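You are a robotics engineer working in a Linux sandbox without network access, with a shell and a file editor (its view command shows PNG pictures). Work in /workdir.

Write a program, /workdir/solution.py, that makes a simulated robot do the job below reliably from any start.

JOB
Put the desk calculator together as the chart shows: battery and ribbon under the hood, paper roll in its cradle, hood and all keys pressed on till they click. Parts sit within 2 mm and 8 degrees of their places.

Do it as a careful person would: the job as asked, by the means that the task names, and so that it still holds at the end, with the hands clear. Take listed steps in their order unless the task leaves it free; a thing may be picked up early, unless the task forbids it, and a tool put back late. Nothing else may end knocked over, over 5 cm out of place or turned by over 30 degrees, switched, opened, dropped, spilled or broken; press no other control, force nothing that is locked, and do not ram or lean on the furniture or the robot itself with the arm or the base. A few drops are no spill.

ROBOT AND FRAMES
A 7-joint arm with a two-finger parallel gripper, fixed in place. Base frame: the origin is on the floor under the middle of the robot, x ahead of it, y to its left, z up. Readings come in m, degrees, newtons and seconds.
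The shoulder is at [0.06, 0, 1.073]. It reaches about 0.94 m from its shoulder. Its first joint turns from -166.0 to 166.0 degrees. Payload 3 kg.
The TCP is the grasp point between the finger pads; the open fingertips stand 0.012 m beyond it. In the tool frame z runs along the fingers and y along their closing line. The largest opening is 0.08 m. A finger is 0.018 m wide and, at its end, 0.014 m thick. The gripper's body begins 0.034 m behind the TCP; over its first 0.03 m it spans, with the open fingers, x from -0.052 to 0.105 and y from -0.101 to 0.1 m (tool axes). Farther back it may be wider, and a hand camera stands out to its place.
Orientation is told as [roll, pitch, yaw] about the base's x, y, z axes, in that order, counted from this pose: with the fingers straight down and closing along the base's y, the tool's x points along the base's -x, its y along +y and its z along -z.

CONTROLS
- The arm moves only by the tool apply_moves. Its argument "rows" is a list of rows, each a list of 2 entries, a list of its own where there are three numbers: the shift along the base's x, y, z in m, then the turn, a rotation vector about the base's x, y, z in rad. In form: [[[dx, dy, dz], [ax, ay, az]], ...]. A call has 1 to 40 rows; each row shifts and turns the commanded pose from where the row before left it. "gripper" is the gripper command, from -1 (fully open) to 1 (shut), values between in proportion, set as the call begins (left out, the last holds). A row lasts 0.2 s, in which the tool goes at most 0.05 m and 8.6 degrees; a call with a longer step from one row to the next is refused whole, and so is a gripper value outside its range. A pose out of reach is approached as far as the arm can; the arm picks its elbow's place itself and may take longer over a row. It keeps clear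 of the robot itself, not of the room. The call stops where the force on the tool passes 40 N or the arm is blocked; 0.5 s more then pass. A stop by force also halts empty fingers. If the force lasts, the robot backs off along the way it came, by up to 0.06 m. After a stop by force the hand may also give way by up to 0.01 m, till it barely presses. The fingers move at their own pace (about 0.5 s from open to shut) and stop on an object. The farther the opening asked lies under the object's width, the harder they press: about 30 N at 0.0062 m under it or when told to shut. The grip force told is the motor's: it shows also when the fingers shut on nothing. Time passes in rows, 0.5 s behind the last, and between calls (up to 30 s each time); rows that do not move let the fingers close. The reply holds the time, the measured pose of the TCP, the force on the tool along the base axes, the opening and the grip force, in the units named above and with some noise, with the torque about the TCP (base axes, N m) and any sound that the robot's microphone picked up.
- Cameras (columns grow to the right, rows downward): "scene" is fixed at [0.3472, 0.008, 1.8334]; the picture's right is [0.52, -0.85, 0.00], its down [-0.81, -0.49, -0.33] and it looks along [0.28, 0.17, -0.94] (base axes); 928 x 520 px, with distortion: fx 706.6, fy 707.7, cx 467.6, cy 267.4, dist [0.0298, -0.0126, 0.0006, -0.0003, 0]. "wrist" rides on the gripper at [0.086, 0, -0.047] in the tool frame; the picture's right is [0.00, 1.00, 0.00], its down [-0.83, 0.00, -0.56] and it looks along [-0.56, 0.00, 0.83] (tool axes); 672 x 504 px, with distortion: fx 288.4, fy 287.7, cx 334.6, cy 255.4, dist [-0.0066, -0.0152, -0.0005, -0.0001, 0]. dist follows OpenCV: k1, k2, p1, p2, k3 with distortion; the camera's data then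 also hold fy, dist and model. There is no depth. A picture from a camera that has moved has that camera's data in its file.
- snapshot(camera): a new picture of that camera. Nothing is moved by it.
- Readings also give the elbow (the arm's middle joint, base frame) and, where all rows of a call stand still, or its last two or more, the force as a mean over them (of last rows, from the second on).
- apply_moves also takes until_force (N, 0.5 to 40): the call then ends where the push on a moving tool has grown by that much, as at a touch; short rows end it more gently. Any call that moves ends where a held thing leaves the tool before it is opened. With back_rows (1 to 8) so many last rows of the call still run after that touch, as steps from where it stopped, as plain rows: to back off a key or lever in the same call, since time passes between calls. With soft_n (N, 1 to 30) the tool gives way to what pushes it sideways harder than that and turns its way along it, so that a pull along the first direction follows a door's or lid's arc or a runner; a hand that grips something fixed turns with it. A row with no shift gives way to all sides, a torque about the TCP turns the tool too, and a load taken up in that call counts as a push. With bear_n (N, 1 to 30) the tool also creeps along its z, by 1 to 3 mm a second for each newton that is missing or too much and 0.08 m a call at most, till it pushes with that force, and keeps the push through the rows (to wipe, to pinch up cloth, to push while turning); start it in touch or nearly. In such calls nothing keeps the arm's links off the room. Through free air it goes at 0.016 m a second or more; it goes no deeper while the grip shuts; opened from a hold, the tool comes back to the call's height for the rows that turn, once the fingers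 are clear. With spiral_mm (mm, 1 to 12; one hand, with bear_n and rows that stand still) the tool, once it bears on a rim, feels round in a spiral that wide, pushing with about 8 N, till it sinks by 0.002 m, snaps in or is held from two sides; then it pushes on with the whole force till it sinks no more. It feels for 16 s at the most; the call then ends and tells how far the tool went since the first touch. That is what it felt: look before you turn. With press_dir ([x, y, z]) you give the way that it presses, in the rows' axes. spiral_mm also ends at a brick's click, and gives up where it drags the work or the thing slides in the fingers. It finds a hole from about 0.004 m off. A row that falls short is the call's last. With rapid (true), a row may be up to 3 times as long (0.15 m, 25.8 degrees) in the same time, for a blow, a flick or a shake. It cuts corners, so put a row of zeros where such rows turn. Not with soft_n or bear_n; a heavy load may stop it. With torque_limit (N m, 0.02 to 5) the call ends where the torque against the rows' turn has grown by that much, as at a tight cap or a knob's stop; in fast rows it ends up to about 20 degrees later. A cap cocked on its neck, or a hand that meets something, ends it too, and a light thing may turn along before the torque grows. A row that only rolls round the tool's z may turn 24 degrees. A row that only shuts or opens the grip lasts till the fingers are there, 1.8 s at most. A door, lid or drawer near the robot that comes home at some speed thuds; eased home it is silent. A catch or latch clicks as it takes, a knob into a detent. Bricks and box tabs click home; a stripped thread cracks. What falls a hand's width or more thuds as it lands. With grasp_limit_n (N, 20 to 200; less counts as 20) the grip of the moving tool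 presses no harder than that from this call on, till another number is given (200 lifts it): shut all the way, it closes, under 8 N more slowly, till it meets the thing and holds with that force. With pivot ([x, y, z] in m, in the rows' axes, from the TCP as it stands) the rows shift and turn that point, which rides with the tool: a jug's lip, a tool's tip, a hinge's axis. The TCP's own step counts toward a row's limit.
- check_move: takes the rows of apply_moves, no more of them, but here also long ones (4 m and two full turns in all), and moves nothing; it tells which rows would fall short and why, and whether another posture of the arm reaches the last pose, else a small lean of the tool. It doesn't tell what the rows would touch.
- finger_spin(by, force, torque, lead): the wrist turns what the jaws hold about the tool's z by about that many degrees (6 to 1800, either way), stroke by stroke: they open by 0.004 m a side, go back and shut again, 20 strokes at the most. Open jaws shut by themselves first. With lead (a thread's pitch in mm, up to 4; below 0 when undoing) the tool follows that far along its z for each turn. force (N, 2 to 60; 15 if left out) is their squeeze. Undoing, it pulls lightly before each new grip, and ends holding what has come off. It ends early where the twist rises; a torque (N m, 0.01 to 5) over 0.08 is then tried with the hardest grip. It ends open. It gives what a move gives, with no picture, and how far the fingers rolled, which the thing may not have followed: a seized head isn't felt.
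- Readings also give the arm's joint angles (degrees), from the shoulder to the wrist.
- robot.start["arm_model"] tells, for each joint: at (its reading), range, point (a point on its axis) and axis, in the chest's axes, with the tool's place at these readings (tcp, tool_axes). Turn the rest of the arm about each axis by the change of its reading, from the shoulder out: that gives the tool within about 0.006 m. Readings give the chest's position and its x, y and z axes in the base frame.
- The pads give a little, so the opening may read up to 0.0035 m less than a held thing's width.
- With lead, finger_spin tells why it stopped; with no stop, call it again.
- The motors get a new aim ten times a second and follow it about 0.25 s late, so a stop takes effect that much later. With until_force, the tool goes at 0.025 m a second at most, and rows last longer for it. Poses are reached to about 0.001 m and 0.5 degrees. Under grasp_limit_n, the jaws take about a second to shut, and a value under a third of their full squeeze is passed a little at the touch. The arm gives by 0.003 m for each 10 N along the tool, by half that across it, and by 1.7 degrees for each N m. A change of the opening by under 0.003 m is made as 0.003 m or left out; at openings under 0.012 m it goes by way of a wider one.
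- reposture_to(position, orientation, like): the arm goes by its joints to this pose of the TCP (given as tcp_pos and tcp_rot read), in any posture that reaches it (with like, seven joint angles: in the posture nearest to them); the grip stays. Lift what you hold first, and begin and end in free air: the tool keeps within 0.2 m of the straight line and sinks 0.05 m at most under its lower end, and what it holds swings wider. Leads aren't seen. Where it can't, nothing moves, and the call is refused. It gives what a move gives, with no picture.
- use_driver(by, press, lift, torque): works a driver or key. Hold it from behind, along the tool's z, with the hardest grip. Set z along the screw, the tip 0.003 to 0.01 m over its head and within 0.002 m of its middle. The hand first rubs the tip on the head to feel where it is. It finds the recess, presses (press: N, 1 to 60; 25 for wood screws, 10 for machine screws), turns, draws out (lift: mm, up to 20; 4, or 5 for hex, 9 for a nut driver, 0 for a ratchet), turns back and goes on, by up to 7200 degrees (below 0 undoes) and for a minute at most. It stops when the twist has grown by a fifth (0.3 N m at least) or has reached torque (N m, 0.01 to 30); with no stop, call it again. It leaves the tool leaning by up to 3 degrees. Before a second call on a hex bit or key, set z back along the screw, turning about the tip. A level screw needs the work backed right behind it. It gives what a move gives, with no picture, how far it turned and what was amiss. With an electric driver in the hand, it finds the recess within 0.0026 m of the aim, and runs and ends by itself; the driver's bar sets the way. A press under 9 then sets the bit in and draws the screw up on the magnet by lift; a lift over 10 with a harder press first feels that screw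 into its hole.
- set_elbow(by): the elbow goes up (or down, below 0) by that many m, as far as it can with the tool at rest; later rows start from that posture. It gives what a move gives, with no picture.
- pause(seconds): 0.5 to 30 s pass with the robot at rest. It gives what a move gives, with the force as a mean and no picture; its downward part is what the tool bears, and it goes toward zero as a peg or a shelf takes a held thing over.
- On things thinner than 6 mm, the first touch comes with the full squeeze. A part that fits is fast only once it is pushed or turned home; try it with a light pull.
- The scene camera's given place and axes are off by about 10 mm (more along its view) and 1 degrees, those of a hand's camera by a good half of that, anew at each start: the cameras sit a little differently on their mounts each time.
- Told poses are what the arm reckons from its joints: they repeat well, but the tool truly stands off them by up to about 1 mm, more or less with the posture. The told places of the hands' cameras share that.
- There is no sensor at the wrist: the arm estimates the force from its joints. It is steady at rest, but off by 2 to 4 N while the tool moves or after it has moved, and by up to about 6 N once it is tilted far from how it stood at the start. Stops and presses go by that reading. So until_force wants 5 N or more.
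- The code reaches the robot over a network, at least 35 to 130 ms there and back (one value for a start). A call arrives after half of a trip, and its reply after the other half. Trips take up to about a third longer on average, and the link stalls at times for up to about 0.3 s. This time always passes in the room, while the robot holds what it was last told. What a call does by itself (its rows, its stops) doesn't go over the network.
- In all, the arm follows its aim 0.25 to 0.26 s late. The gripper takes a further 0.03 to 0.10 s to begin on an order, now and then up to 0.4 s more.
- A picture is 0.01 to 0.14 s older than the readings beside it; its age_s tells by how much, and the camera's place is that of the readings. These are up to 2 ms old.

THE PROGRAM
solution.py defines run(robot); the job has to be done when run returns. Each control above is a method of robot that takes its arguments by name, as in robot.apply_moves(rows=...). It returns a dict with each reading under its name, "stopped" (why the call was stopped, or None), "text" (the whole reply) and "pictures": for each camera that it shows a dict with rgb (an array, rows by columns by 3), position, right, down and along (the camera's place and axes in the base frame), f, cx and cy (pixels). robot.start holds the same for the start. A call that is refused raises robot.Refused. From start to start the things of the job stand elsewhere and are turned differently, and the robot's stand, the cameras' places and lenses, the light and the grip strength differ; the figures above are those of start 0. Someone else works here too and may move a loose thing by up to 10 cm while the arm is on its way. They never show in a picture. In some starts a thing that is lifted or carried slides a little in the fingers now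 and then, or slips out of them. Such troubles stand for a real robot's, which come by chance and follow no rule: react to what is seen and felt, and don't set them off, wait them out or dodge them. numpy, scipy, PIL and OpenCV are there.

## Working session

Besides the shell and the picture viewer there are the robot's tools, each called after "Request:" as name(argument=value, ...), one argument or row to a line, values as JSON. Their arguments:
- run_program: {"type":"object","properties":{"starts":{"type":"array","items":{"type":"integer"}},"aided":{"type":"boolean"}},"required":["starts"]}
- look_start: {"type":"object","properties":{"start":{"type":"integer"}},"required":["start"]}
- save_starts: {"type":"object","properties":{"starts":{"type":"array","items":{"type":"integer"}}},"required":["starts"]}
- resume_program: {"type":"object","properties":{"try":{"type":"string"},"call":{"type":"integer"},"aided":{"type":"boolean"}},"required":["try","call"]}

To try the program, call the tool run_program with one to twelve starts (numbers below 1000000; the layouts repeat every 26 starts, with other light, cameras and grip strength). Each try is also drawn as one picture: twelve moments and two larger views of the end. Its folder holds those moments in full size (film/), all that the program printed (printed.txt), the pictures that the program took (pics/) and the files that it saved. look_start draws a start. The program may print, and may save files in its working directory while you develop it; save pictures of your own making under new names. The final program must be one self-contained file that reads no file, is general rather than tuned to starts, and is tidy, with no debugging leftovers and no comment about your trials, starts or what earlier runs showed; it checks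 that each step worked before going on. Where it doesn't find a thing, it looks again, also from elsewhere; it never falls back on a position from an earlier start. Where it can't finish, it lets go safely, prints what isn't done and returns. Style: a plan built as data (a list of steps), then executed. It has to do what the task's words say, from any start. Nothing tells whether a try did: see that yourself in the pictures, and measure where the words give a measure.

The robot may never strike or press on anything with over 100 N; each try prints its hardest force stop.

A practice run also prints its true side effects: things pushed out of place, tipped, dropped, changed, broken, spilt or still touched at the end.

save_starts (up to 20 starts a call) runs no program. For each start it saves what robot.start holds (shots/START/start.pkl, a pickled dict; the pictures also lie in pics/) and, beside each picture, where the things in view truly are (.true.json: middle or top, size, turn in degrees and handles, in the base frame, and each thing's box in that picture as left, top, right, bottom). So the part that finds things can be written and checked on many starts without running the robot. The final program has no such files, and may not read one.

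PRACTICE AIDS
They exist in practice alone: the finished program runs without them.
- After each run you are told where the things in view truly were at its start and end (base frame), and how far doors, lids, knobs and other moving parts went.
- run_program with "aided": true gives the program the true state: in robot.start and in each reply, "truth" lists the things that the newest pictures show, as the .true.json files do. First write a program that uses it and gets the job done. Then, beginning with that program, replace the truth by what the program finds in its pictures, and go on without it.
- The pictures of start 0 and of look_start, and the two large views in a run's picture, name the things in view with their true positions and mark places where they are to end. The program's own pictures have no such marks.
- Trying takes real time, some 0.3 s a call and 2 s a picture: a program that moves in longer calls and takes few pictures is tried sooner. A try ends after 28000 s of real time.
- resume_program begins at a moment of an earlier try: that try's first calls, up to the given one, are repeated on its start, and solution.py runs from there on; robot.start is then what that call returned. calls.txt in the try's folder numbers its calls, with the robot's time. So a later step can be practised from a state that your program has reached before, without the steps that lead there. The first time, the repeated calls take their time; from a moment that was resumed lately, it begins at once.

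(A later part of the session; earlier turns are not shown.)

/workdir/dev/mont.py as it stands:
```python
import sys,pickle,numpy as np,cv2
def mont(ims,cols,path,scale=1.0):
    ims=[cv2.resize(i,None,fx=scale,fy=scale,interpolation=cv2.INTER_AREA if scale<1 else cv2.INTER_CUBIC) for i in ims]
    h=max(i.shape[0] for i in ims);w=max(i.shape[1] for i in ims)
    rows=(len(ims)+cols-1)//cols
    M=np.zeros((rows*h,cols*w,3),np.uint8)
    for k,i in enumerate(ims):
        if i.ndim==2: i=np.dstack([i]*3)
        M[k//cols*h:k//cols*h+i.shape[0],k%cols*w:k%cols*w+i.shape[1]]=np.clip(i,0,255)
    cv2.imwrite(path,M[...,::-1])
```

```bash
cd /workdir && cat src/70_job.py src/80_plan.py dev/hooks.py
```

```text
# ---------------------------------------------------------------- the steps

# The hand's turn, height, pitch and shift towards the robot in the views that tell how its camera sits.
CALIBRATION_VIEWS = [(0, 0.15, 0, 0), (-75, 0.14, 0, 0), (-30, 0.11, 0, 0), (0, 0.13, 20, 0.05),
                     (75, 0.14, 0, 0), (150, 0.15, 0, 0), (0, 0.12, -15, 0)]
# Where the hand stands to look over the desk, along and before the foot of the chart.
STATIONS = [(-0.42, -0.08), (-0.42, -0.2), (-0.28, -0.2), (-0.28, -0.08), (-0.1, -0.26),
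            (0.1, -0.2), (0.1, -0.08), (0.25, -0.08), (0.25, -0.2), (0.38, -0.2), (0.38, -0.08)]


def within_reach(point, radius=0.78):
    offset = point[:2] - SHOULDER[:2]
    return np.r_[SHOULDER[:2] + offset * min(1, radius / np.linalg.norm(offset)), point[2]]


class Job:
    """The actions that the plan is made of."""

    def __init__(self, robot):
        self.arm, self.desk = Arm(robot), Desk()
        self.scene = self.in_scene = None
        self.held = self.tool_on_part = self.origin = self.placed = None

    # ---- getting to know the desk

    def spot_calculator(self, picture, near, reach, step, yaws, covers=()):
        image, pattern = blurred(picture.rgb[..., 0], 1.5), calculator_pattern(self.desk.fitted())
        _, frame = search(picture, image, pattern, near, reach, step, yaws, covers)
        score, frame = polish([picture], [image], pattern, frame, covers)
        return frame if score > 0.6 else None

    def find_calculator(self):
        arm = self.arm
        self.scene = arm.overview()
        self.in_scene = self.spot_calculator(self.scene, np.array([0.3, 0.2, NOMINAL_DESK]), 0.7, 0.007, range(0, 360, 8))
        if self.in_scene is None:
            raise Trouble("the calculator is not in the scene camera's view")
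        middle = self.in_scene[:3, 3]
        arm.move(hand_at(carry(pose(*middle, azimuth(middle)), [-0.05, 0, 0.26]), azimuth(middle)))
        picture = arm.look()
        frame = self.spot_calculator(picture, middle, 0.15, 0.005, range(0, 360, 6))
        if frame is None:
            raise Trouble("the calculator is not under the hand")
        self.desk.calculator = fit_calculator([picture], frame)[0]

    def calibrate(self):
        arm, desk, pictures, frames = self.arm, self.desk, [], []
        bearing = azimuth(desk.calculator[:3, 3])
        for turn, height, pitch, back in CALIBRATION_VIEWS:
            above = pose(*carry(desk.calculator, [-0.02, -0.04, height]), bearing + turn)
            arm.move(hand_at(carry(above, [-back, 0, 0]), bearing + turn, pitch), settle=2)
            picture = arm.look()
            frame = self.spot_calculator(picture, desk.calculator[:3, 3], 0.04, 0.003, yaw_of(desk.calculator) + np.array([-2, 0, 2]))
            if frame is None:
                continue
            pictures.append(picture)
            frames.append(fit_calculator([picture], frame, reaches=(16, 8, 4, 2))[0])
            if len(pictures) >= 3:
                arm.mount, desk.calculator, spread = fit_mount(pictures, frames, arm.mount)
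                frames = [fit_calculator([view], desk.calculator)[0] for view in pictures]
        if len(pictures) < 5 or spread > 0.5:
            raise Trouble("the views of the calculator do not agree")
        self.find_chart(pictures)

    def find_chart(self, pictures):
        """Find the chart in the scene picture, then exactly in those of the hand."""
        middle, pattern = self.in_scene[:3, 3], chart_pattern()
        image = blurred(self.scene.rgb[..., 2], 3)
        _, frame = search(self.scene, image, pattern, middle, 0.45, 0.012, azimuth(middle) + np.arange(-180, 1, 6))
        _, frame = polish([self.scene], [image], pattern, frame)
        frame = pose(*(self.desk.calculator[:3, 3] - middle)) @ frame
        score, exact = polish(pictures, [blurred(picture.rgb[..., 2], 4) for picture in pictures], pattern, frame)
        self.desk.chart = exact if score > 0.6 and apart(exact, frame) < 0.04 else frame

    def survey(self, wanted=None):
        """Look over the desk, from other sides too if parts are missing."""
        desk = self.desk
        missing = {wanted} if wanted else set(PARTS)
        for turn, height in ((0, 0.17), (170, 0.14), (85, 0.14)):
            pictures = []
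            for x, y in STATIONS:
                point = within_reach(carry(desk.chart, [x, y - (0.1 if turn else 0), height]))
                self.travel(hand_at(point, azimuth(point) + turn), FULL_OPENING)
                pictures.append(self.arm.look())
            missing -= set(desk.notice(pictures))
            if not missing:
                break
        if desk.strewn is None and len(desk.lying) > 3:
            desk.strewn = Delaunay([frame[:2, 3] for frame in desk.lying.values()])
        if desk.strewn is None or wanted in missing:
            raise Trouble("parts could not be found")

    def check_calculator(self, picture):
        """Follow the calculator as the hand sees it from here."""
        desk = self.desk
        covers = [self.held.box.at(self.arm.tool @ inv(self.tool_on_part))] if self.held else []
        covers += [part.box.at(frame) for part, frame in desk.lying.items()]
        frame, share, hits = fit_calculator([picture], desk.calculator, desk.fitted(), covers, reaches=(4, 2))
        if share > 0.6 and hits > 25:
            desk.calculator = frame

    # ---- handling

    def travel(self, goal, opening=None):
        arm, part = self.arm, self.held
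        points = hand(np.eye(4), max(arm.opening, opening or 0))
        if part:
            points = np.r_[points, carry(inv(self.tool_on_part), part.skin)]
        arm.move(*self.desk.route(arm.aim, goal, points, part), opening=opening, stride=0.025 if part else 0.045, settle=2)

    def rise(self, height):
        self.arm.move(raised(self.arm.aim, height))

    def find(self, part):
        """Look for a part round the place where it was last, then all over the desk."""
        desk = self.desk
        last = desk.lying.pop(part, None)
        for turn in (0, 170, 85) if last is not None else ():
            point = within_reach(np.r_[last[:2, 3], desk.level + 0.18])
            self.travel(hand_at(point, azimuth(point) + turn), FULL_OPENING)
            if part in desk.notice([self.arm.look()]):
                return
        self.survey(part)

    def plan_grip(self, part):
        frame = self.desk.lying[part]
        choice = self.desk.choose_grip(part, frame, True) or self.desk.choose_grip(part, frame, False)
        if choice is None:
            raise Trouble(f"the hand cannot get at the {part.name}")
        return choice

    def lookout(self, part, tool, opening):
        """A pose over the tool's from which the camera looks nearly straight down on what it is to grip."""
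        overhang = carry(inv(tool) @ self.desk.lying[part], part.hull)[:, 0].max()
        for ahead in np.array([1.0, 0.5]) * min(0.06, 0.08 - overhang):
            above = pose(*-ahead * unit(tool[:2, 0]), 0.1) @ tool
            if reachable(above) and self.desk.clearance(hand(above, opening)) > 0.02 and tilt_of(tool @ FINGERS_DOWN) < 25:
                return above
        return raised(tool, 0.1)

    def approach(self, part):
        """Bring the open hand over the part, looking at it from high and from low; gives the grip."""
        arm, desk = self.arm, self.desk
        for _ in range(6):
            if part not in desk.lying:
                self.find(part)
            grip, opening = self.plan_grip(part)
            planned = desk.lying[part]
            self.travel(self.lookout(part, planned @ grip.tool, opening), opening)
            high = arm.look()
            if part not in desk.notice([high]):
                self.find(part)
            elif desk.settle(part, planned, 5 * MM):
                planned = desk.lying[part]
                self.travel(raised(planned @ grip.tool, part.depths[1] + 0.025))
                low = arm.look()
                found = examine([high, low], part, planned, desk.things(part))
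                alone = examine([low], part, found.frame, desk.things(part))
                if found.score > GOOD_SCORE and found.part not in desk.seated and apart(alone.frame, found.frame) < 2 * MM:
                    desk.record(found.part, found.frame)
                    if found.part is part and desk.settle(part, planned, 3 * MM):
                        return grip
        raise Trouble(f"the {part.name} could not be made out")

    def pick(self, part):
        arm, desk = self.arm, self.desk
        grip = self.approach(part)
        frame = pose(*desk.lying[part][:3, 3], yaw_of(desk.lying[part]))
        goal = frame @ grip.tool
        arm.move(raised(goal, part.depths[1] + 0.012), settle=0)
        if arm.feel(goal, stride=4 * MM) > 2 * MM:
            raise Trouble(f"the fingers met something beside the {part.name}")
        arm.set_opening(0)
        if not part.size[:2].min() - 4 * MM < arm.opening < grip.width(part) + 4 * MM:
            arm.set_opening(grip.width(part) + 8 * MM)
            raise Trouble(f"the fingers missed the {part.name}")
        offset = (inv(arm.tool) @ goal)[:3, 3] * [1, 0, 1]
        self.held, self.tool_on_part, self.origin = part, grip.tool @ pose(*-offset), desk.lying.pop(part)
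        return grip

    def set_down(self):
        """Put the held part on a free spot of the desk."""
        arm, desk, part = self.arm, self.desk, self.held
        opening = min(arm.opening + 10 * MM, FULL_OPENING)
        place = desk.free_place(part, self.origin, self.tool_on_part, opening)
        goal = place @ self.tool_on_part
        self.travel(raised(goal, 0.012))
        arm.feel(raised(goal, -0.5 * MM), force=6, stride=2 * MM)
        self.let_go(opening)
        desk.record(part, place)
        self.rise(0.04)

    def let_go(self, opening):
        self.arm.set_opening(opening)
        self.held = None

    def check_hold(self, picture):
        """Make sure that the held part has not slid, and note where the camera sees it between the fingers."""
        part, tool = self.held, self.arm.tool
        expected, axes = tool @ inv(self.tool_on_part), np.abs(self.tool_on_part[:3, :3])
        leeway = np.r_[axes @ [1 * MM, 1 * MM, 3 * MM], axes @ [0.01, 0.1, 0.01]]
        frame, share = fit_part([picture], part, expected, leeway=leeway, reaches=(10, 5, 2))
        if share > 0.6:
            moved = carry(frame, part.hull) - carry(expected, part.hull)
            if np.linalg.norm(np.cross(moved, unit(carry(expected, part.hull) - picture.eye)), axis=1).mean() > part.play:
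                raise Trouble(f"the {part.name} slid in the fingers")
            self.tool_on_part = self.tool_on_part @ pose(y=-np.clip(moved.mean(0) @ tool[:3, 1], -1 * MM, 1 * MM))

    def height_over_seat(self):
        return (self.arm.tool @ inv(self.tool_on_part))[2, 3] - self.desk.seat(self.held)[2, 3]

    def insert(self, part):
        """Carry the part over its seat, let the seat guide it in, and let go."""
        arm, desk = self.arm, self.desk
        width = arm.opening + 1 * MM
        release = inv(desk.calculator) @ desk.release_pose(part, self.tool_on_part, width) @ inv(self.tool_on_part)
        lift = part.entry + part.seat[2, 3] - release[2, 3]
        self.travel(raised(desk.calculator @ release @ self.tool_on_part, lift + 0.015))
        picture = arm.look()
        self.check_calculator(picture)
        self.check_hold(picture)
        goal = desk.calculator @ release @ self.tool_on_part
        arm.move(raised(goal, lift + 4 * MM), settle=0)
        if arm.feel(goal, force=8, stride=1.5 * MM) > 0.8 * MM:
            arm.feel_round()
            arm.follow([raised(arm.aim, max(goal[2, 3] - arm.aim[2, 3], 0))] * 2)
        self.require_hold()
        if self.height_over_seat() > part.let_go:
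            raise Trouble(f"the {part.name} does not go in")
        self.let_go(width + 6 * MM)
        self.placed = part

    def require_hold(self):
        if self.arm.opening < self.held.size.min() - 4 * MM:
            raise Trouble(f"the {self.held.name} slipped out of the fingers")

    def press(self, part):
        """Push on the part with the shut fingers, till it clicks if it is one that does."""
        arm = self.arm
        home = hand_at(raised(self.desk.seat(part), part.height + FINGERTIP)[:3, 3], heading(arm.aim))
        arm.move(raised(arm.aim, max(part.depths) + 7 * MM), raised(home, part.let_go + 4 * MM), settle=0)
        arm.set_opening(0)
        arm.feel(raised(home, -2 * MM), force=6, stride=2 * MM)
        at_touch = arm.force
        for _ in range(8):
            if arm.clicked or arm.force[2] > part.firmness - 3:
                break
            arm.bear_down(np.clip((part.firmness - arm.force[2]) / 3, 1, 3) * MM, (arm.force - at_touch)[:2])
        if arm.tool[2, 3] - home[2, 3] > 2 * MM or part.clicks and not arm.clicked:
            raise Trouble(f"the {part.name} did not go home")

    def sits_right(self, part, pictures):
        """Whether the pictures show the part in its place, the right way round."""
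        seat = self.desk.seat(part)
        covers = [other.box.at(self.desk.seat(other)) for other in self.desk.seated if other is not part]
        frame, share = fit_part(pictures, part, seat, covers, ON_SEAT)
        seen = print_match(pictures, part, frame, covers) > 0.5 if part.printed else share > 0.3
        return seen and apart(frame, seat) < 2 * MM and abs(yaw_of(inv(seat) @ frame)) < 8

    def inspect(self, part):
        arm = self.arm
        arm.move(raised(arm.aim, 0.055), settle=2)
        picture = arm.look()
        self.check_calculator(picture)
        return self.sits_right(part, [picture])

    def install(self, part):
        if self.placed is not part:
            for _ in range(3):
                grip = self.pick(part)
                if grip.true and self.desk.release_pose(part, self.tool_on_part, self.arm.opening + 1 * MM) is not None:
                    break
                self.set_down()
            else:
                raise Trouble(f"no grip was found from which the {part.name} can be seated")
            self.arm.clicked = False
            self.insert(part)
        if part.firmness:
            self.press(part)
        self.desk.seated.append(part)
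        self.placed = None
        self.inspect(part)

    def review(self):
        """Look the calculator over from two sides."""
        arm, desk, pictures = self.arm, self.desk, []
        for turn, back in ((0, 0.05), (150, -0.05)):
            middle = carry(desk.calculator, [-0.01, -0.01, 0.17])
            self.travel(hand_at(carry(pose(*middle, azimuth(middle)), [back, 0, 0]), azimuth(middle) + turn), FULL_OPENING)
            pictures.append(arm.look())
        wrong = [part for part in desk.seated if not isinstance(part, (Battery, Ribbon)) and not self.sits_right(part, pictures)]
        print("review", [part.name for part in wrong])

    def recover(self):
        """Get clear after trouble, with nothing in the hand."""
        arm, desk = self.arm, self.desk
        if self.held and arm.opening < 5 * MM:
            desk.lying[self.held] = pose(*arm.tool[:2, 3], desk.level, yaw_of(self.origin))
            lost, self.held = self.held, None
            self.find(lost)
        else:
            self.rise(0.03)
            if self.held:
                self.set_down()

    def withdraw(self):
        self.arm.move(raised(self.arm.aim, max(0, NOMINAL_DESK + 0.2 - self.arm.aim[2, 3])), opening=FULL_OPENING)


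# ---------------------------------------------------------------- the plan

ATTEMPTS, ROUNDS = 4, 2


@dataclass(frozen=True)
class Step:
    """A line of the plan; nothing after a vital step is begun till that has worked."""
    task: str
    action: object
    arguments: tuple = ()
    vital: bool = True


PLAN = [
    Step("find the calculator", Job.find_calculator),
    Step("measure how the hand's camera sits", Job.calibrate),
    Step("find the parts", Job.survey),
    *[Step(f"fit the {part.name}", Job.install, (part,), vital=not isinstance(part, Key)) for part in PARTS],
    Step("look the calculator over", Job.review),
]


def succeeds(task, action, *arguments):
    try:
        action(*arguments)
    except Trouble as trouble:
        print(f"{task}: {trouble}")
        return False
    return True


def carry_out(step, job):
    for _ in range(ATTEMPTS):
        if succeeds(step.task, step.action, job, *step.arguments):
            return True
        succeeds("get clear", job.recover)
    return False


def run(robot):
    job, waiting = Job(robot), list(PLAN)
    for _ in range(ROUNDS):
        for step in list(waiting):
            if carry_out(step, job):
                waiting.remove(step)
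            elif step.vital:
                break
    succeeds("withdraw", job.withdraw)
    print("Not done: " + "; ".join(step.task for step in waiting) if waiting else "The calculator is put together.")

# ======== dev hooks
import pickle,time,traceback,functools
LOG=[];OUT=open('dev.txt','w');JOB=[None];T0=time.time();CALLS=[0]
def say(*a):
    print(*a,file=OUT,flush=True)
def fp(F,ref=None):
    if F is None: return 'None'
    if ref is not None: F=inv(ref)@F
    r=Rotation.from_matrix(F[:3,:3]).as_euler('xyz',degrees=True)
    return '[%.2f %.2f %.2f | %.1f %.1f %.1f]'%(*F[:3,3]*1e3,*r)
def calc():
    j=JOB[0]; return j.desk.calculator if j is not None and j.desk.calculator is not None else np.eye(4)
_send=Arm.follow
def send(self,rows,opening=None,**o):
    r=_send(self,rows,opening,**o); s=self.state; CALLS[0]+=1
    e=(inv(calc())@self.tool-inv(calc())@rows[-1])[:3,3]*1e3
    say('   #%d t%.0f n%d'%(CALLS[0],s['time_s'],len(rows)),'' if opening is None else 'op%.0f'%(opening*1e3),'uf' if 'until_force' in o else 'spiral' if o else '',fp(self.tool@FINGERS_DOWN,calc()),'e(%.1f %.1f %.1f)'%tuple(e),'w%.1f'%(s['width']*1e3),'F(%.0f %.0f %.0f)'%tuple(s.get('mean force',s['force'])),s.get('heard',''),'TOUCH '+r[14:50] if r and "row's line" in r else r or '')
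    return r
Arm.follow=send
def look(self):
    data=self.robot.snapshot(camera="wrist"); CALLS[0]+=1
    j=JOB[0]; d=dict(data['pictures']['wrist']); rgb=d.pop('rgb')
    LOG.append(dict(data=d,jpg=cv2.imencode('.png',np.asarray(rgb))[1],tool=self.tool,opening=self.opening,truth=data.get('truth'),tag='/'.join(STACK),mount=self.mount,calc=j.desk.calculator,held=j.held and j.held.name,hold=j.tool_on_part,seated=[p.name for p in j.desk.seated],lying={p.name:f for p,f in j.desk.lying.items()}))
    say('   #%d look %d'%(CALLS[0],len(LOG)-1))
    hand = finger_boxes(self.opening + 1 * MM) + HAND_BODY[:1]
    return Picture(data['pictures']['wrist'], self.mount, [box.at(self.tool) for box in hand])
Arm.look=look
_ov=Arm.overview
def overview(self):
    CALLS[0]+=1; return _ov(self)
Arm.overview=overview
STACK=[]
def wrap(cls,name,show=None,stack=True):
    f=getattr(cls,name)
    @functools.wraps(f)
    def g(self,*a,**k):
        if cls is Job: JOB[0]=self
        label=name+''.join(':'+x.name for x in a if isinstance(x,Part))
        if stack: STACK.append(label); say(' '*len(STACK)+label,'real %.0f'%(time.time()-T0))
        try:
            r=f(self,*a,**k)
            if show: say('     ->',name,show(self,r,*a))
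            return r
        except Trouble as t:
            say('     TROUBLE',label,t); raise
        finally:
            if stack: STACK.pop()
    setattr(cls,name,g)
for n in ('find_calculator','survey','install','set_down','insert','press','withdraw','approach','recover','find','inspect','review'):
    if hasattr(Job,n): wrap(Job,n)
wrap(Job,'calibrate',lambda j,r:(np.round(untwist(j.arm.mount)*[1e3,1e3,1e3,57.3,57.3,57.3],2),fp(j.desk.calculator),fp(j.desk.chart,j.desk.calculator)))
wrap(Job,'pick',lambda j,r,*a:fp(j.tool_on_part@FINGERS_DOWN)+' from '+fp(j.origin))
wrap(Job,'plan_grip',lambda j,r,*a:(fp(r[0].tool@FINGERS_DOWN),r[0].true,round(r[1]*1e3)),False)
wrap(Job,'sits_right',lambda j,r,*a:(a[0].name,bool(r)),False)
wrap(Desk,'notice',lambda d,r,*a:' '.join('%s:%.2f'%(p.name,s.score) for p,s in r.items()),False)
INN=[0]
_n=Desk.notice
def notice(self,p):
    INN[0]=1
    try: return _n(self,p)
    finally: INN[0]=0
Desk.notice=notice
def wrapf(name,show):
    f=globals()[name]
    def g(*a,**k):
        r=f(*a,**k); t=show(r,*a)
        if t: say('     ->',name,t)
        return r
    globals()[name]=g
wrapf('fit_calculator',lambda r,p,s,*a:None if 'calibrate' in STACK else (fp(r[0],s),round(r[1],2),r[2]))
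wrapf('fit_mount',lambda r,*a:'%.2f'%r[2])
wrapf('examine',lambda r,p,part,f,c:(r.part.name,round(float(r.score),2),fp(r.frame,f)) if STACK[-1][:4]=='appr' and not INN[0] else None)
wrapf('fit_part',lambda r,p,part,f,*a:(fp(r[0],f),round(r[1],2),round(float(print_match(p,part,r[0])),2)) if STACK and STACK[-1].split(':')[0] in('insert','install','inspect','review') else None)
PLAN=[Step(s.task,getattr(Job,s.action.__name__),s.arguments,s.vital) for s in PLAN]
_run=run
def run(robot):
    try: _run(robot)
    except Exception: say(traceback.format_exc()); print(traceback.format_exc()[-600:])
    j=JOB[0]
    pickle.dump(dict(log=LOG,mount=j.arm.mount,calc=j.desk.calculator,chart=j.desk.chart),open('log.pkl','wb'))
    print('seated',len(j.desk.seated),'real %.0f'%(time.time()-T0))
```

```bash
cd /workdir && cat dev/lib.py dev/v3.py dev/k1.py dev/c2.py dev/exp3.py; ls runs; nproc; free -g; df -h . | tail -1
```

```text
import glob,sys,pickle,json,time
sys.path.insert(0,'/workdir/dev')
for _f in sorted(glob.glob('/workdir/src/*.py')): exec(compile(open(_f).read(),_f,'exec'))
from mont import mont
def truth(i):
    T={}
    for c in ('scene','wrist'):
        for t in json.load(open(f'/workdir/shots/{i%26}/pics/000_{c}.true.json'))['things']: T[t['name']]=t
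    return T
def tpose(t): return pose(*t['centre'][:2],t['foot_top_z'][0],t['yaw'])
def load(run,lazy=False):
    D=pickle.load(open(f'/workdir/runs/{run}/log.pkl','rb'))
    for e in D['log']:
        if 'jpg' in e: e['data']['rgb']=cv2.imdecode(e['jpg'],1)
        if lazy: continue
        e['pic']=Picture(e['data'],e.get('mount',D['mount']) if e['tag'] not in('first','cal','calibrate','find_calculator') else D['mount'],[b.at(e['tool']) for b in finger_boxes(e['opening']+MM)+HAND_BODY[:1]])
    return D
def rect(P,F,xr,yr,z,res,image=None):
    xs=np.arange(xr[0],xr[1]+1e-9,res); ys=np.arange(yr[1],yr[0]-1e-9,-res)
    X=carry(F,np.stack(np.broadcast_arrays(xs[None,:],ys[:,None],z),-1)*MM)
    uv=P.project(X).astype(np.float32)
    return cv2.remap(P.rgb if image is None else image,uv[...,0],uv[...,1],cv2.INTER_CUBIC)
NAMES={'battery':'block battery','ribbon':'ribbon cassette','roll':'calculator paper roll','hood':'hood','7':'seven keycap','8':'eight keycap','9':'nine keycap','C':'clear keycap','4':'four keycap','5':'five keycap','6':'six keycap','ST':'subtotal keycap','1':'one keycap','2':'two keycap','3':'three keycap','ADD':'add keycap','0':'zero keycap','00':'double'}
def err(F,t,part):
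    G=tpose(t)
    if part.name=='battery': G=G@pose(0,-0.00175)
    d=inv(G)@F
    return '(%.1f %.1f %.1f %.0f)'%(*d[:3,3]*1e3,yaw_of(d)) if np.linalg.norm(d[:3,3])<0.01 else 'far'
PART={p.name:p for p in PARTS}

def pic(e,mount=None): return Picture(e['data'],e['mount'] if mount is None else mount,[b.at(e['tool']) for b in finger_boxes(e['opening']+MM)+HAND_BODY[:1]])
def fp(F,ref=None):
    if F is None: return 'None'
    if ref is not None: F=inv(ref)@F
    r=Rotation.from_matrix(F[:3,:3]).as_euler('xyz',degrees=True)
    return '[%.2f %.2f %.2f | %.1f %.1f %.1f]'%(*F[:3,3]*1e3,*r)
exec(open('dev/lib.py').read())
D=load(sys.argv[1]); idx=eval(sys.argv[2])
ims=[]
for i in idx:
    im=D['log'][i]['data']['rgb'].copy(); cv2.putText(im,'%d %s'%(i,D['log'][i]['tag'][-26:]),(5,20),0,0.7,(0,255,0),2); ims.append(im)
mont(ims,int(sys.argv[3]) if len(sys.argv)>3 else 3,'/tmp/a.png',float(sys.argv[4]) if len(sys.argv)>4 else 0.75)
exec(open('dev/lib.py').read())
import re
def nums(s): return [float(x) for x in re.findall(r'-?\d+\.?\d*',s)]
rows=[]
for run in sys.argv[1:]:
    T=open(f'runs/{run}/dev.txt').read().split('\n')
    for i,l in enumerate(T):
        m=re.match(r'\s+insert:(\S+) real',l)
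        if not m or not isinstance(PART[m[1]],Key): continue
        part=PART[m[1]]; h=nums(T[i-1].split('[')[1])[:6]; hold=pose(*np.array(h[:3])*MM,h[5],h[4],h[3])
        out=[];fit=None
        for l2 in T[i+1:i+14]:
            if 'fit_part' in l2 and fit is None: fit=nums(l2.split('[')[1])[:6]
            if ' uf ' in l2:
                t=nums(l2.split('[')[1].split(']')[0]); F=pose(*np.array(t[:3])*MM,t[5],t[4],t[3])@inv(hold)
                o=(F[:3,3]-part.seat[:3,3])*1e3; ez=nums(l2.split('e(')[1])[2]
                out.append('(%.1f %.1f z%.1f left %.1f%s)'%(o[0],o[1],F[2,3]*1e3,ez,' T' if 'TOUCH' in l2 else ''))
            if 'press:' in l2 or 'TROUBLE' in l2: break
        ins=[x for x in T[i:i+40] if 'fit_part' in x]
        print(run[4:],part.name.ljust(3),'grip %4.0f %3.0f'%(h[5],h[4]),'inhand',fit and fit[:3],fit and fit[4:],*out,'| end',nums(ins[1].split('[')[1])[:6] if len(ins)>1 else '')
exec(open('dev/lib.py').read())
A={'battery':[],'ribbon':[]}
for run in ('013_start0','013_start13','013_start1','013_start2','008_start9'):
  D=load(run,True)
  for name in A:
    part=PART[name]; out=[]
    for i,e in enumerate(D['log']):
        if name in e.get('lying',{}): F0=e['lying'][name]; break
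    last=None
    for i,e in enumerate(D['log'][8:34]):
        if e['held']==name or name in e.get('seated',[]): break
        e['data']['rgb']=cv2.imdecode(e['jpg'],1); P=pic(e)
        if P.sees(carry(F0,part.hull)).mean()<0.9 or np.linalg.norm(P.eye-F0[:3,3])>0.3: continue
        if last is not None and np.linalg.norm(P.eye-last)<0.01: continue
        last=P.eye
        s=examine([P],part,F0,[]); pr=[g for g in propose(P,[part],[],D['calc'][2,3])]
        rank=[(k,g.score) for k,g in enumerate(pr) if apart(g.frame,s.frame)<0.005]
        out.append('%.2f(m%.2f f%.2f p%s)'%(s.score,print_match([P],part,s.frame),print_match([P],part,s.frame@pose(yaw=180)),'%d:%.2f'%rank[0] if rank else '-'))
        if s.score>0.8 and np.linalg.norm(P.eye-F0[:3,3])<0.22: A[name].append(rect(P,s.frame,(-16,16),(-24,24),17.9,0.25)@np.float32(part.tint))
    print(run[4:],name,*out)
ims=[]
for n in A:
    m=np.mean(A[n],0); ims.append(m)
    xs=np.arange(-16,16.01,.25); ys=np.arange(24,-24.01,-.25); X=np.stack(np.broadcast_arrays(xs[None,:],ys[:,None],0),-1).reshape(-1,3)*MM
    ims.append(drawn(PRINT[n],X,0.6).reshape(m.shape))
mont([cv2.cvtColor(cv2.resize(cv2.normalize(m,None,0,255,cv2.NORM_MINMAX).astype(np.uint8),None,fx=2,fy=2),cv2.COLOR_GRAY2RGB) for m in ims],4,'/tmp/a.png',1)

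def run(robot):
    arm=Arm(robot)
    arm.state=robot.pause(seconds=0.5); arm.aim=arm.tool
    def show(t): print(t,arm.state['time_s'],arm.state['joint angles'],arm.state['elbow'],arm.state['tcp_pos'],arm.state['stopped'],'az %.0f'%azimuth(arm.tool[:3,3]),[l for l in arm.state['text'].split('\n') if ':' not in l or 'elbow' in l[1:]])
    arm.move(raised(arm.aim,0.1)); show('up')
    arm.move(hand_at((0.5,0.3,1.0),40)); show('turn')
    arm.move(hand_at((0.6,0.3,1.0),40)); show('out')
    for k in range(2):
        try: arm.state=robot.set_elbow(by=0.1); show('elbow')
        except robot.Refused as r: print('refused',r)
    arm.move(arm.aim,settle=2); show('rest')
    q=np.array(arm.state['joint angles']); az=azimuth(arm.tool[:3,3])
    arm.state=robot.reposture_to(position=arm.state['tcp_pos'],orientation=arm.state['tcp_rot'],like=[az,10,0,q[3],0,55,-wrist_turn(arm.tool)]); show('repost')
    arm.aim=arm.tool
    for k in range(3):
        for p,t in (((0.8,0.0,1.0),170),((0.55,0.25,1.0),-70),((0.35,0.4,1.0),150),((0.55,0.25,1.0),20)):
            arm.move(hand_at(p,azimuth(p)+t))
        show('loop')
    arm.move(hand_at((0.6,0.3,0.95),40)); show('out')
    arm.state=robot.set_elbow(by=0.1); show('elbow')
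002_start1
004_start9
005_start9
006_start9
007_start13
007_start9
008_start9
009_start9
010_start0
010_start13
011_start0
012_start13
013_start0
013_start1
013_start13
013_start2
014_start13
015_start13
2
               total        used        free      shared  buff/cache   available
Mem:               3           0           3           0           0           3
Swap:              0           0           0
/dev/vda        252G  2.6G   79G   4% /
```

```bash
cd /workdir && ls runs/013_start0 | head -20; sed -n 1,140p runs/013_start0/dev.txt | cut -c1-170
```

```text
calls.txt
dev.txt
film
film.png
log.pkl
pics
printed.txt
solution.py
 find_calculator real 0
   #2 t4 n9   [558.70 222.00 1039.80 | -0.1 0.0 24.0] e(-0.6 0.3 -0.2) w80.1 F(-0 0 1)  
   #3 look 0
     -> fit_calculator ('[1.15 3.11 -6.94 | 0.0 -0.0 -0.7]', 0.99, 161)
 calibrate real 5
   #4 t6 n5   [-20.15 -39.98 150.44 | -0.1 0.0 69.2] e(-0.2 0.0 0.4) w80.1 F(-0 0 -1)  
   #5 look 1
   #6 t9 n13   [-19.80 -40.19 139.84 | -0.1 0.0 -5.8] e(0.2 -0.2 -0.2) w80.1 F(-0 0 1)  
   #7 look 2
   #8 t12 n8   [-20.01 -40.12 110.14 | 0.1 -0.2 38.9] e(-0.0 -0.1 0.1) w80.1 F(1 -0 -0)  
   #9 look 3
     -> fit_mount 0.14
   #10 t14 n7   [-38.39 -87.01 130.01 | 0.1 20.1 69.0] e(-0.5 -0.3 0.0) w80.1 F(0 2 -1)  
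   #11 look 4
     -> fit_mount 0.13
   #12 t18 n13   [-19.51 -40.26 140.34 | 0.0 0.0 144.0] e(0.5 -0.3 0.3) w80.1 F(-0 -0 -0)  
   #13 look 5
     -> fit_mount 0.16
   #14 t21 n12   [-19.67 -40.23 150.44 | -0.0 0.2 -141.2] e(0.3 -0.2 0.4) w80.1 F(0 1 -0)  
   #15 look 6
     -> fit_mount 0.18
   #16 t27 n23   [-20.15 -39.99 120.14 | 0.0 -15.0 69.0] e(-0.1 0.0 0.1) w80.1 F(-0 -0 -0)  
   #17 look 7
     -> fit_mount 0.20
     -> calibrate (array([-0.68,  0.97, -8.26,  0.13,  0.13, -0.09]), '[616.74 245.32 780.31 | 0.0 0.0 -45.1]', '[90.22 140.15 0.00 | 0.0 0.0 -2.3]')
 survey real 27
   #18 t31 n12 op80  [-332.66 76.98 169.99 | 0.0 0.0 100.0] e(-0.0 -0.1 -0.0) w80.1 F(1 0 -0)  
   #19 look 8
   #20 t33 n5 op80  [-336.97 -42.74 170.09 | 0.1 -0.3 102.6] e(0.5 0.1 0.1) w80.1 F(1 1 -1)  
   #21 look 9
   #22 t35 n6 op80  [-197.24 -48.65 169.79 | 0.1 0.0 87.6] e(0.4 -0.2 -0.2) w80.1 F(0 1 2)  
   #23 look 10
   #24 t36 n5 op80  [-192.72 71.14 169.99 | 0.0 0.0 87.7] e(0.0 -0.3 -0.0) w80.1 F(0 0 0)  
   #25 look 11
   #26 t39 n8 op80  [-20.03 -115.68 169.59 | 0.0 -0.1 66.2] e(0.1 -0.1 -0.4) w80.1 F(0 1 1)  
   #27 look 12
   #28 t41 n7 op80  [182.28 -63.81 169.59 | 0.1 0.0 51.4] e(0.2 -0.1 -0.4) w80.1 F(-0 -1 1)  
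   #29 look 13
   #30 t43 n5 op80  [186.94 56.40 170.29 | 0.1 0.2 56.8] e(0.0 0.2 0.3) w80.1 F(-0 0 0)  
   #31 look 14
   #32 t45 n5 op80  [302.47 12.21 169.99 | 0.3 -0.2 48.2] e(-0.1 0.1 -0.0) w80.1 F(0 0 0)  
   #33 look 15
   #34 t46 n4 op80  [331.98 -69.64 169.99 | 0.1 -0.1 42.2] e(0.0 0.1 -0.0) w80.1 F(1 0 -1)  
   #35 look 16
   #36 t48 n5 op80  [412.15 -110.62 169.89 | 0.0 -0.1 36.0] e(-0.5 -0.1 -0.1) w80.1 F(-0 1 0)  
   #37 look 17
   #38 t50 n4 op80  [362.15 -47.61 169.89 | 0.1 -0.1 41.7] e(-0.3 0.5 -0.1) w80.1 F(1 0 -0)  
   #39 look 18
     -> notice ribbon:0.93 C:0.90 0:0.91 battery:0.93 5:0.92 hood:0.88 8:0.94 2:0.91 ADD:0.95 7:0.96 00:0.89 4:0.85 roll:0.99 3:0.95 6:0.94 9:0.94 1:0.97 ST:0.82
 install:battery real 61
  pick:battery real 61
   approach:battery real 61
     -> plan_grip ('[3.62 0.97 19.90 | -0.0 30.0 15.0]', False, 62)
   #40 t63 n24 op62  [465.17 -46.00 120.39 | -0.1 30.0 -177.6] e(0.1 -0.1 0.3) w61.9 F(0 0 -0)  
   #41 look 19
     -> notice battery:0.96
   #42 t66 n5   [464.89 -45.86 53.49 | -0.1 30.0 -177.1] e(0.0 -0.0 -0.2) w61.9 F(0 -0 0)  
   #43 look 20
     -> examine ('battery', 0.95, '[0.03 0.07 0.53 | 0.1 -0.0 -0.1]')
     -> examine ('battery', 0.94, '[0.12 0.08 -0.24 | 0.0 -0.0 -0.0]')
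   #44 t67 n1   [464.96 -45.50 41.99 | -0.1 30.0 -177.1] e(0.2 0.4 0.7) w61.9 F(1 -0 -0)  
   #45 t69 n7  uf [464.68 -45.93 20.59 | -0.1 30.0 -177.1] e(-0.1 -0.0 0.3) w61.9 F(0 -1 1)  
   #46 t71 n1 op0  [464.82 -45.93 20.69 | -0.1 30.0 -177.1] e(0.0 -0.1 0.5) w51.1 F(1 -1 1)  
     -> pick [3.60 0.96 20.34 | -0.0 30.0 15.0] from [915.29 -118.66 780.66 | 0.1 -0.0 122.8]
  set_down real 76
   #47 t74 n15   [248.38 8.11 32.99 | 0.1 30.2 -117.1] e(-0.0 0.3 0.3) w51.1 F(2 1 0)  
   #48 t77 n8  uf [248.10 7.69 20.59 | 0.1 30.2 -117.1] e(-0.3 -0.1 0.4) w51.1 F(1 -0 -1)  
   #49 t78 n1 op61  [248.10 7.69 20.49 | 0.1 30.2 -117.1] e(-0.3 -0.1 0.3) w61.2 F(2 -0 -1)  
   #50 t79 n3   [248.03 8.04 60.09 | 0.1 30.2 -117.1] e(-0.3 0.3 -0.1) w61.2 F(2 -2 -2)  
  pick:battery real 83
   approach:battery real 83
     -> plan_grip ('[0.00 0.00 20.90 | 0.0 0.0 90.0]', True, 38)
   #51 t88 n40 op38  [292.69 -27.89 121.09 | 0.4 0.0 -35.2] e(-0.1 -0.3 -0.2) w38.1 F(0 1 -0)  
   #52 t89 n3 op38  [293.75 -28.11 121.49 | 0.0 -0.3 -42.2] e(-0.2 0.4 0.2) w38.1 F(0 -0 0)  
   #53 look 21
     -> notice battery:0.95 0:0.92 4:0.93 2:0.92 8:0.96 hood:1.00
   #54 t92 n6   [249.44 10.87 54.99 | 0.0 -0.2 -42.2] e(-0.1 0.0 0.3) w38.1 F(0 -1 0)  
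   #55 look 22
     -> examine ('battery', 0.96, '[-0.05 -0.08 0.50 | 0.0 -0.0 -0.1]')
     -> examine ('battery', 0.95, '[-0.06 0.12 -0.12 | -0.0 -0.0 0.0]')
   #56 t93 n1   [249.93 11.37 42.39 | 0.0 -0.3 -42.2] e(0.4 0.5 0.2) w38.1 F(0 1 1)  
   #57 t95 n7  uf [249.58 10.87 21.39 | 0.0 -0.3 -42.2] e(0.0 -0.0 0.2) w38.1 F(0 -0 1)  
   #58 t96 n1 op0  [249.51 10.94 21.69 | -0.2 0.1 -42.2] e(0.0 0.0 0.5) w25.5 F(1 0 1)  
     -> pick [-0.00 -0.05 21.43 | 0.0 0.0 90.0] from [800.70 76.36 780.57 | 0.1 -0.0 -177.3]
  insert:battery real 98
   #59 t102 n23   [65.12 -66.99 80.39 | -0.1 -0.1 90.1] e(0.1 -0.2 -0.2) w25.5 F(2 1 0)  
   #60 look 23
     -> fit_calculator ('[0.03 -0.07 0.44 | 0.0 0.0 0.1]', 0.97, 95)
     -> fit_part ('[1.17 -0.11 0.32 | -0.3 -0.3 -0.6]', 0.97, 0.75)
   #61 t102 n1   [63.88 -66.50 69.71 | -0.2 -0.1 90.0] e(-0.1 0.2 0.1) w25.5 F(0 1 -0)  
   #62 t105 n10  uf [63.46 -66.93 57.91 | -0.1 -0.1 90.0] e(-0.5 -0.2 0.3) w25.5 F(1 1 1)  
   #63 t106 n1 op32  [64.45 -66.93 57.81 | -0.1 -0.1 90.0] e(0.5 -0.3 0.2) w32.5 F(0 2 1)  
  press:battery real 110
   #64 t108 n2   [64.59 -66.64 72.31 | -0.1 -0.1 90.0] e(-0.4 0.0 0.2) w32.5 F(0 -0 0)  
   #65 t108 n1 op0  [64.87 -66.64 72.31 | -0.1 -0.1 90.0] e(-0.1 0.0 0.2) w0.0 F(0 0 0)  
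   #66 t110 n5  uf [65.02 -66.50 65.31 | -0.1 -0.1 90.0] e(0.0 0.2 1.2) w0.0 F(1 0 2)  TOUCH  5: the force on the tool changed by
   #67 t112 n5   [65.02 -66.50 65.31 | -0.1 -0.1 90.0] e(0.0 0.2 2.8) w0.0 F(-1 -0 8)  
  inspect:battery real 115
   #68 t113 n4   [64.80 -66.25 117.61 | -0.1 -0.1 90.0] e(-0.2 0.4 0.1) w0.0 F(0 1 0)  
   #69 look 24
     -> fit_calculator ('[-0.39 0.18 0.04 | 0.0 0.0 -0.0]', 0.99, 148)
     -> fit_part ('[-0.69 0.28 -0.29 | 0.9 0.1 -0.0]', 0.78, 0.89)
     -> sits_right ('battery', True)
 install:ribbon real 117
  pick:ribbon real 117
   approach:ribbon real 117
     -> plan_grip ('[0.00 0.00 20.90 | 0.0 0.0 180.0]', False, 55)
   #70 t117 n11 op55  [108.48 36.56 120.62 | 0.0 -0.1 149.4] e(0.3 0.2 -0.2) w54.9 F(-1 -1 0)  
   #71 look 25
     -> notice ribbon:0.94 ST:0.95 6:0.96
   #72 t119 n6   [159.91 5.45 54.87 | -0.1 -0.1 149.4] e(0.0 -0.3 -0.0) w54.9 F(1 -1 0)  
   #73 look 26
     -> examine ('ribbon', 0.92, '[0.05 0.07 0.05 | 0.2 -0.1 0.2]')
     -> examine ('ribbon', 0.91, '[0.30 0.04 0.26 | 0.0 -0.0 0.4]')
   #74 t121 n1   [159.92 5.86 42.27 | -0.1 -0.1 149.4] e(-0.1 0.1 0.3) w54.9 F(1 0 1)  
   #75 t123 n7  uf [160.28 6.20 20.57 | -0.1 -0.1 149.4] e(0.3 0.5 -0.4) w54.9 F(0 1 3)  
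   #76 t124 n1 op0  [160.21 6.13 20.67 | -0.1 -0.1 149.4] e(0.2 0.4 -0.3) w43.0 F(0 1 3)  
     -> pick [-0.01 0.00 20.61 | 0.0 0.0 180.0] from [733.76 136.58 780.79 | 0.2 -0.1 -75.5]
  set_down real 127
   #77 t127 n8   [165.44 11.09 32.37 | -0.1 0.1 179.3] e(-0.1 0.5 -0.3) w43.0 F(-0 -0 1)  
   #78 t129 n8  uf [165.87 10.93 20.87 | -0.1 0.1 179.8] e(0.3 0.4 0.7) w43.0 F(1 1 4)  
   #79 t130 n1 op53  [165.65 10.44 20.37 | -0.1 0.1 179.8] e(0.1 -0.1 0.2) w53.2 F(1 1 2)  
   #80 t131 n3   [165.43 10.55 59.97 | -0.1 0.1 179.8] e(-0.1 -0.0 -0.2) w53.2 F(-1 0 -1)  
  pick:ribbon real 134
   approach:ribbon real 134
     -> plan_grip ('[0.00 0.00 20.90 | 0.0 0.0 90.0]', True, 41)
   #81 t135 n17 op41  [165.91 70.21 120.61 | -0.0 -0.0 89.6] e(-0.2 -0.4 -0.3) w41.3 F(0 2 1)  
   #82 look 27
     -> notice 6:0.92
    find:ribbon real 138
   #83 t139 n9 op80  [165.17 10.87 179.67 | -0.1 0.2 56.2] e(-0.4 0.1 -0.4) w80.1 F(1 -1 -0)  
   #84 look 28
     -> notice ribbon:0.86 0:0.79 hood:1.00 8:0.83 6:0.91
     -> plan_grip ('[0.00 0.00 20.90 | 0.0 0.0 90.0]', True, 41)
   #85 t142 n9 op41  [166.05 71.20 121.01 | -0.1 0.2 90.2] e(0.1 0.3 0.3) w40.9 F(-0 0 0)  
   #86 look 29
     -> notice ribbon:0.78 6:0.96
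     -> plan_grip ('[0.00 0.00 20.90 | 0.0 0.0 -90.0]', True, 41)
   #87 t145 n4 op41  [165.63 72.76 120.81 | -0.1 0.2 90.2] e(-0.2 -0.2 -0.3) w40.9 F(-0 -1 -0)  
   #88 look 30
```

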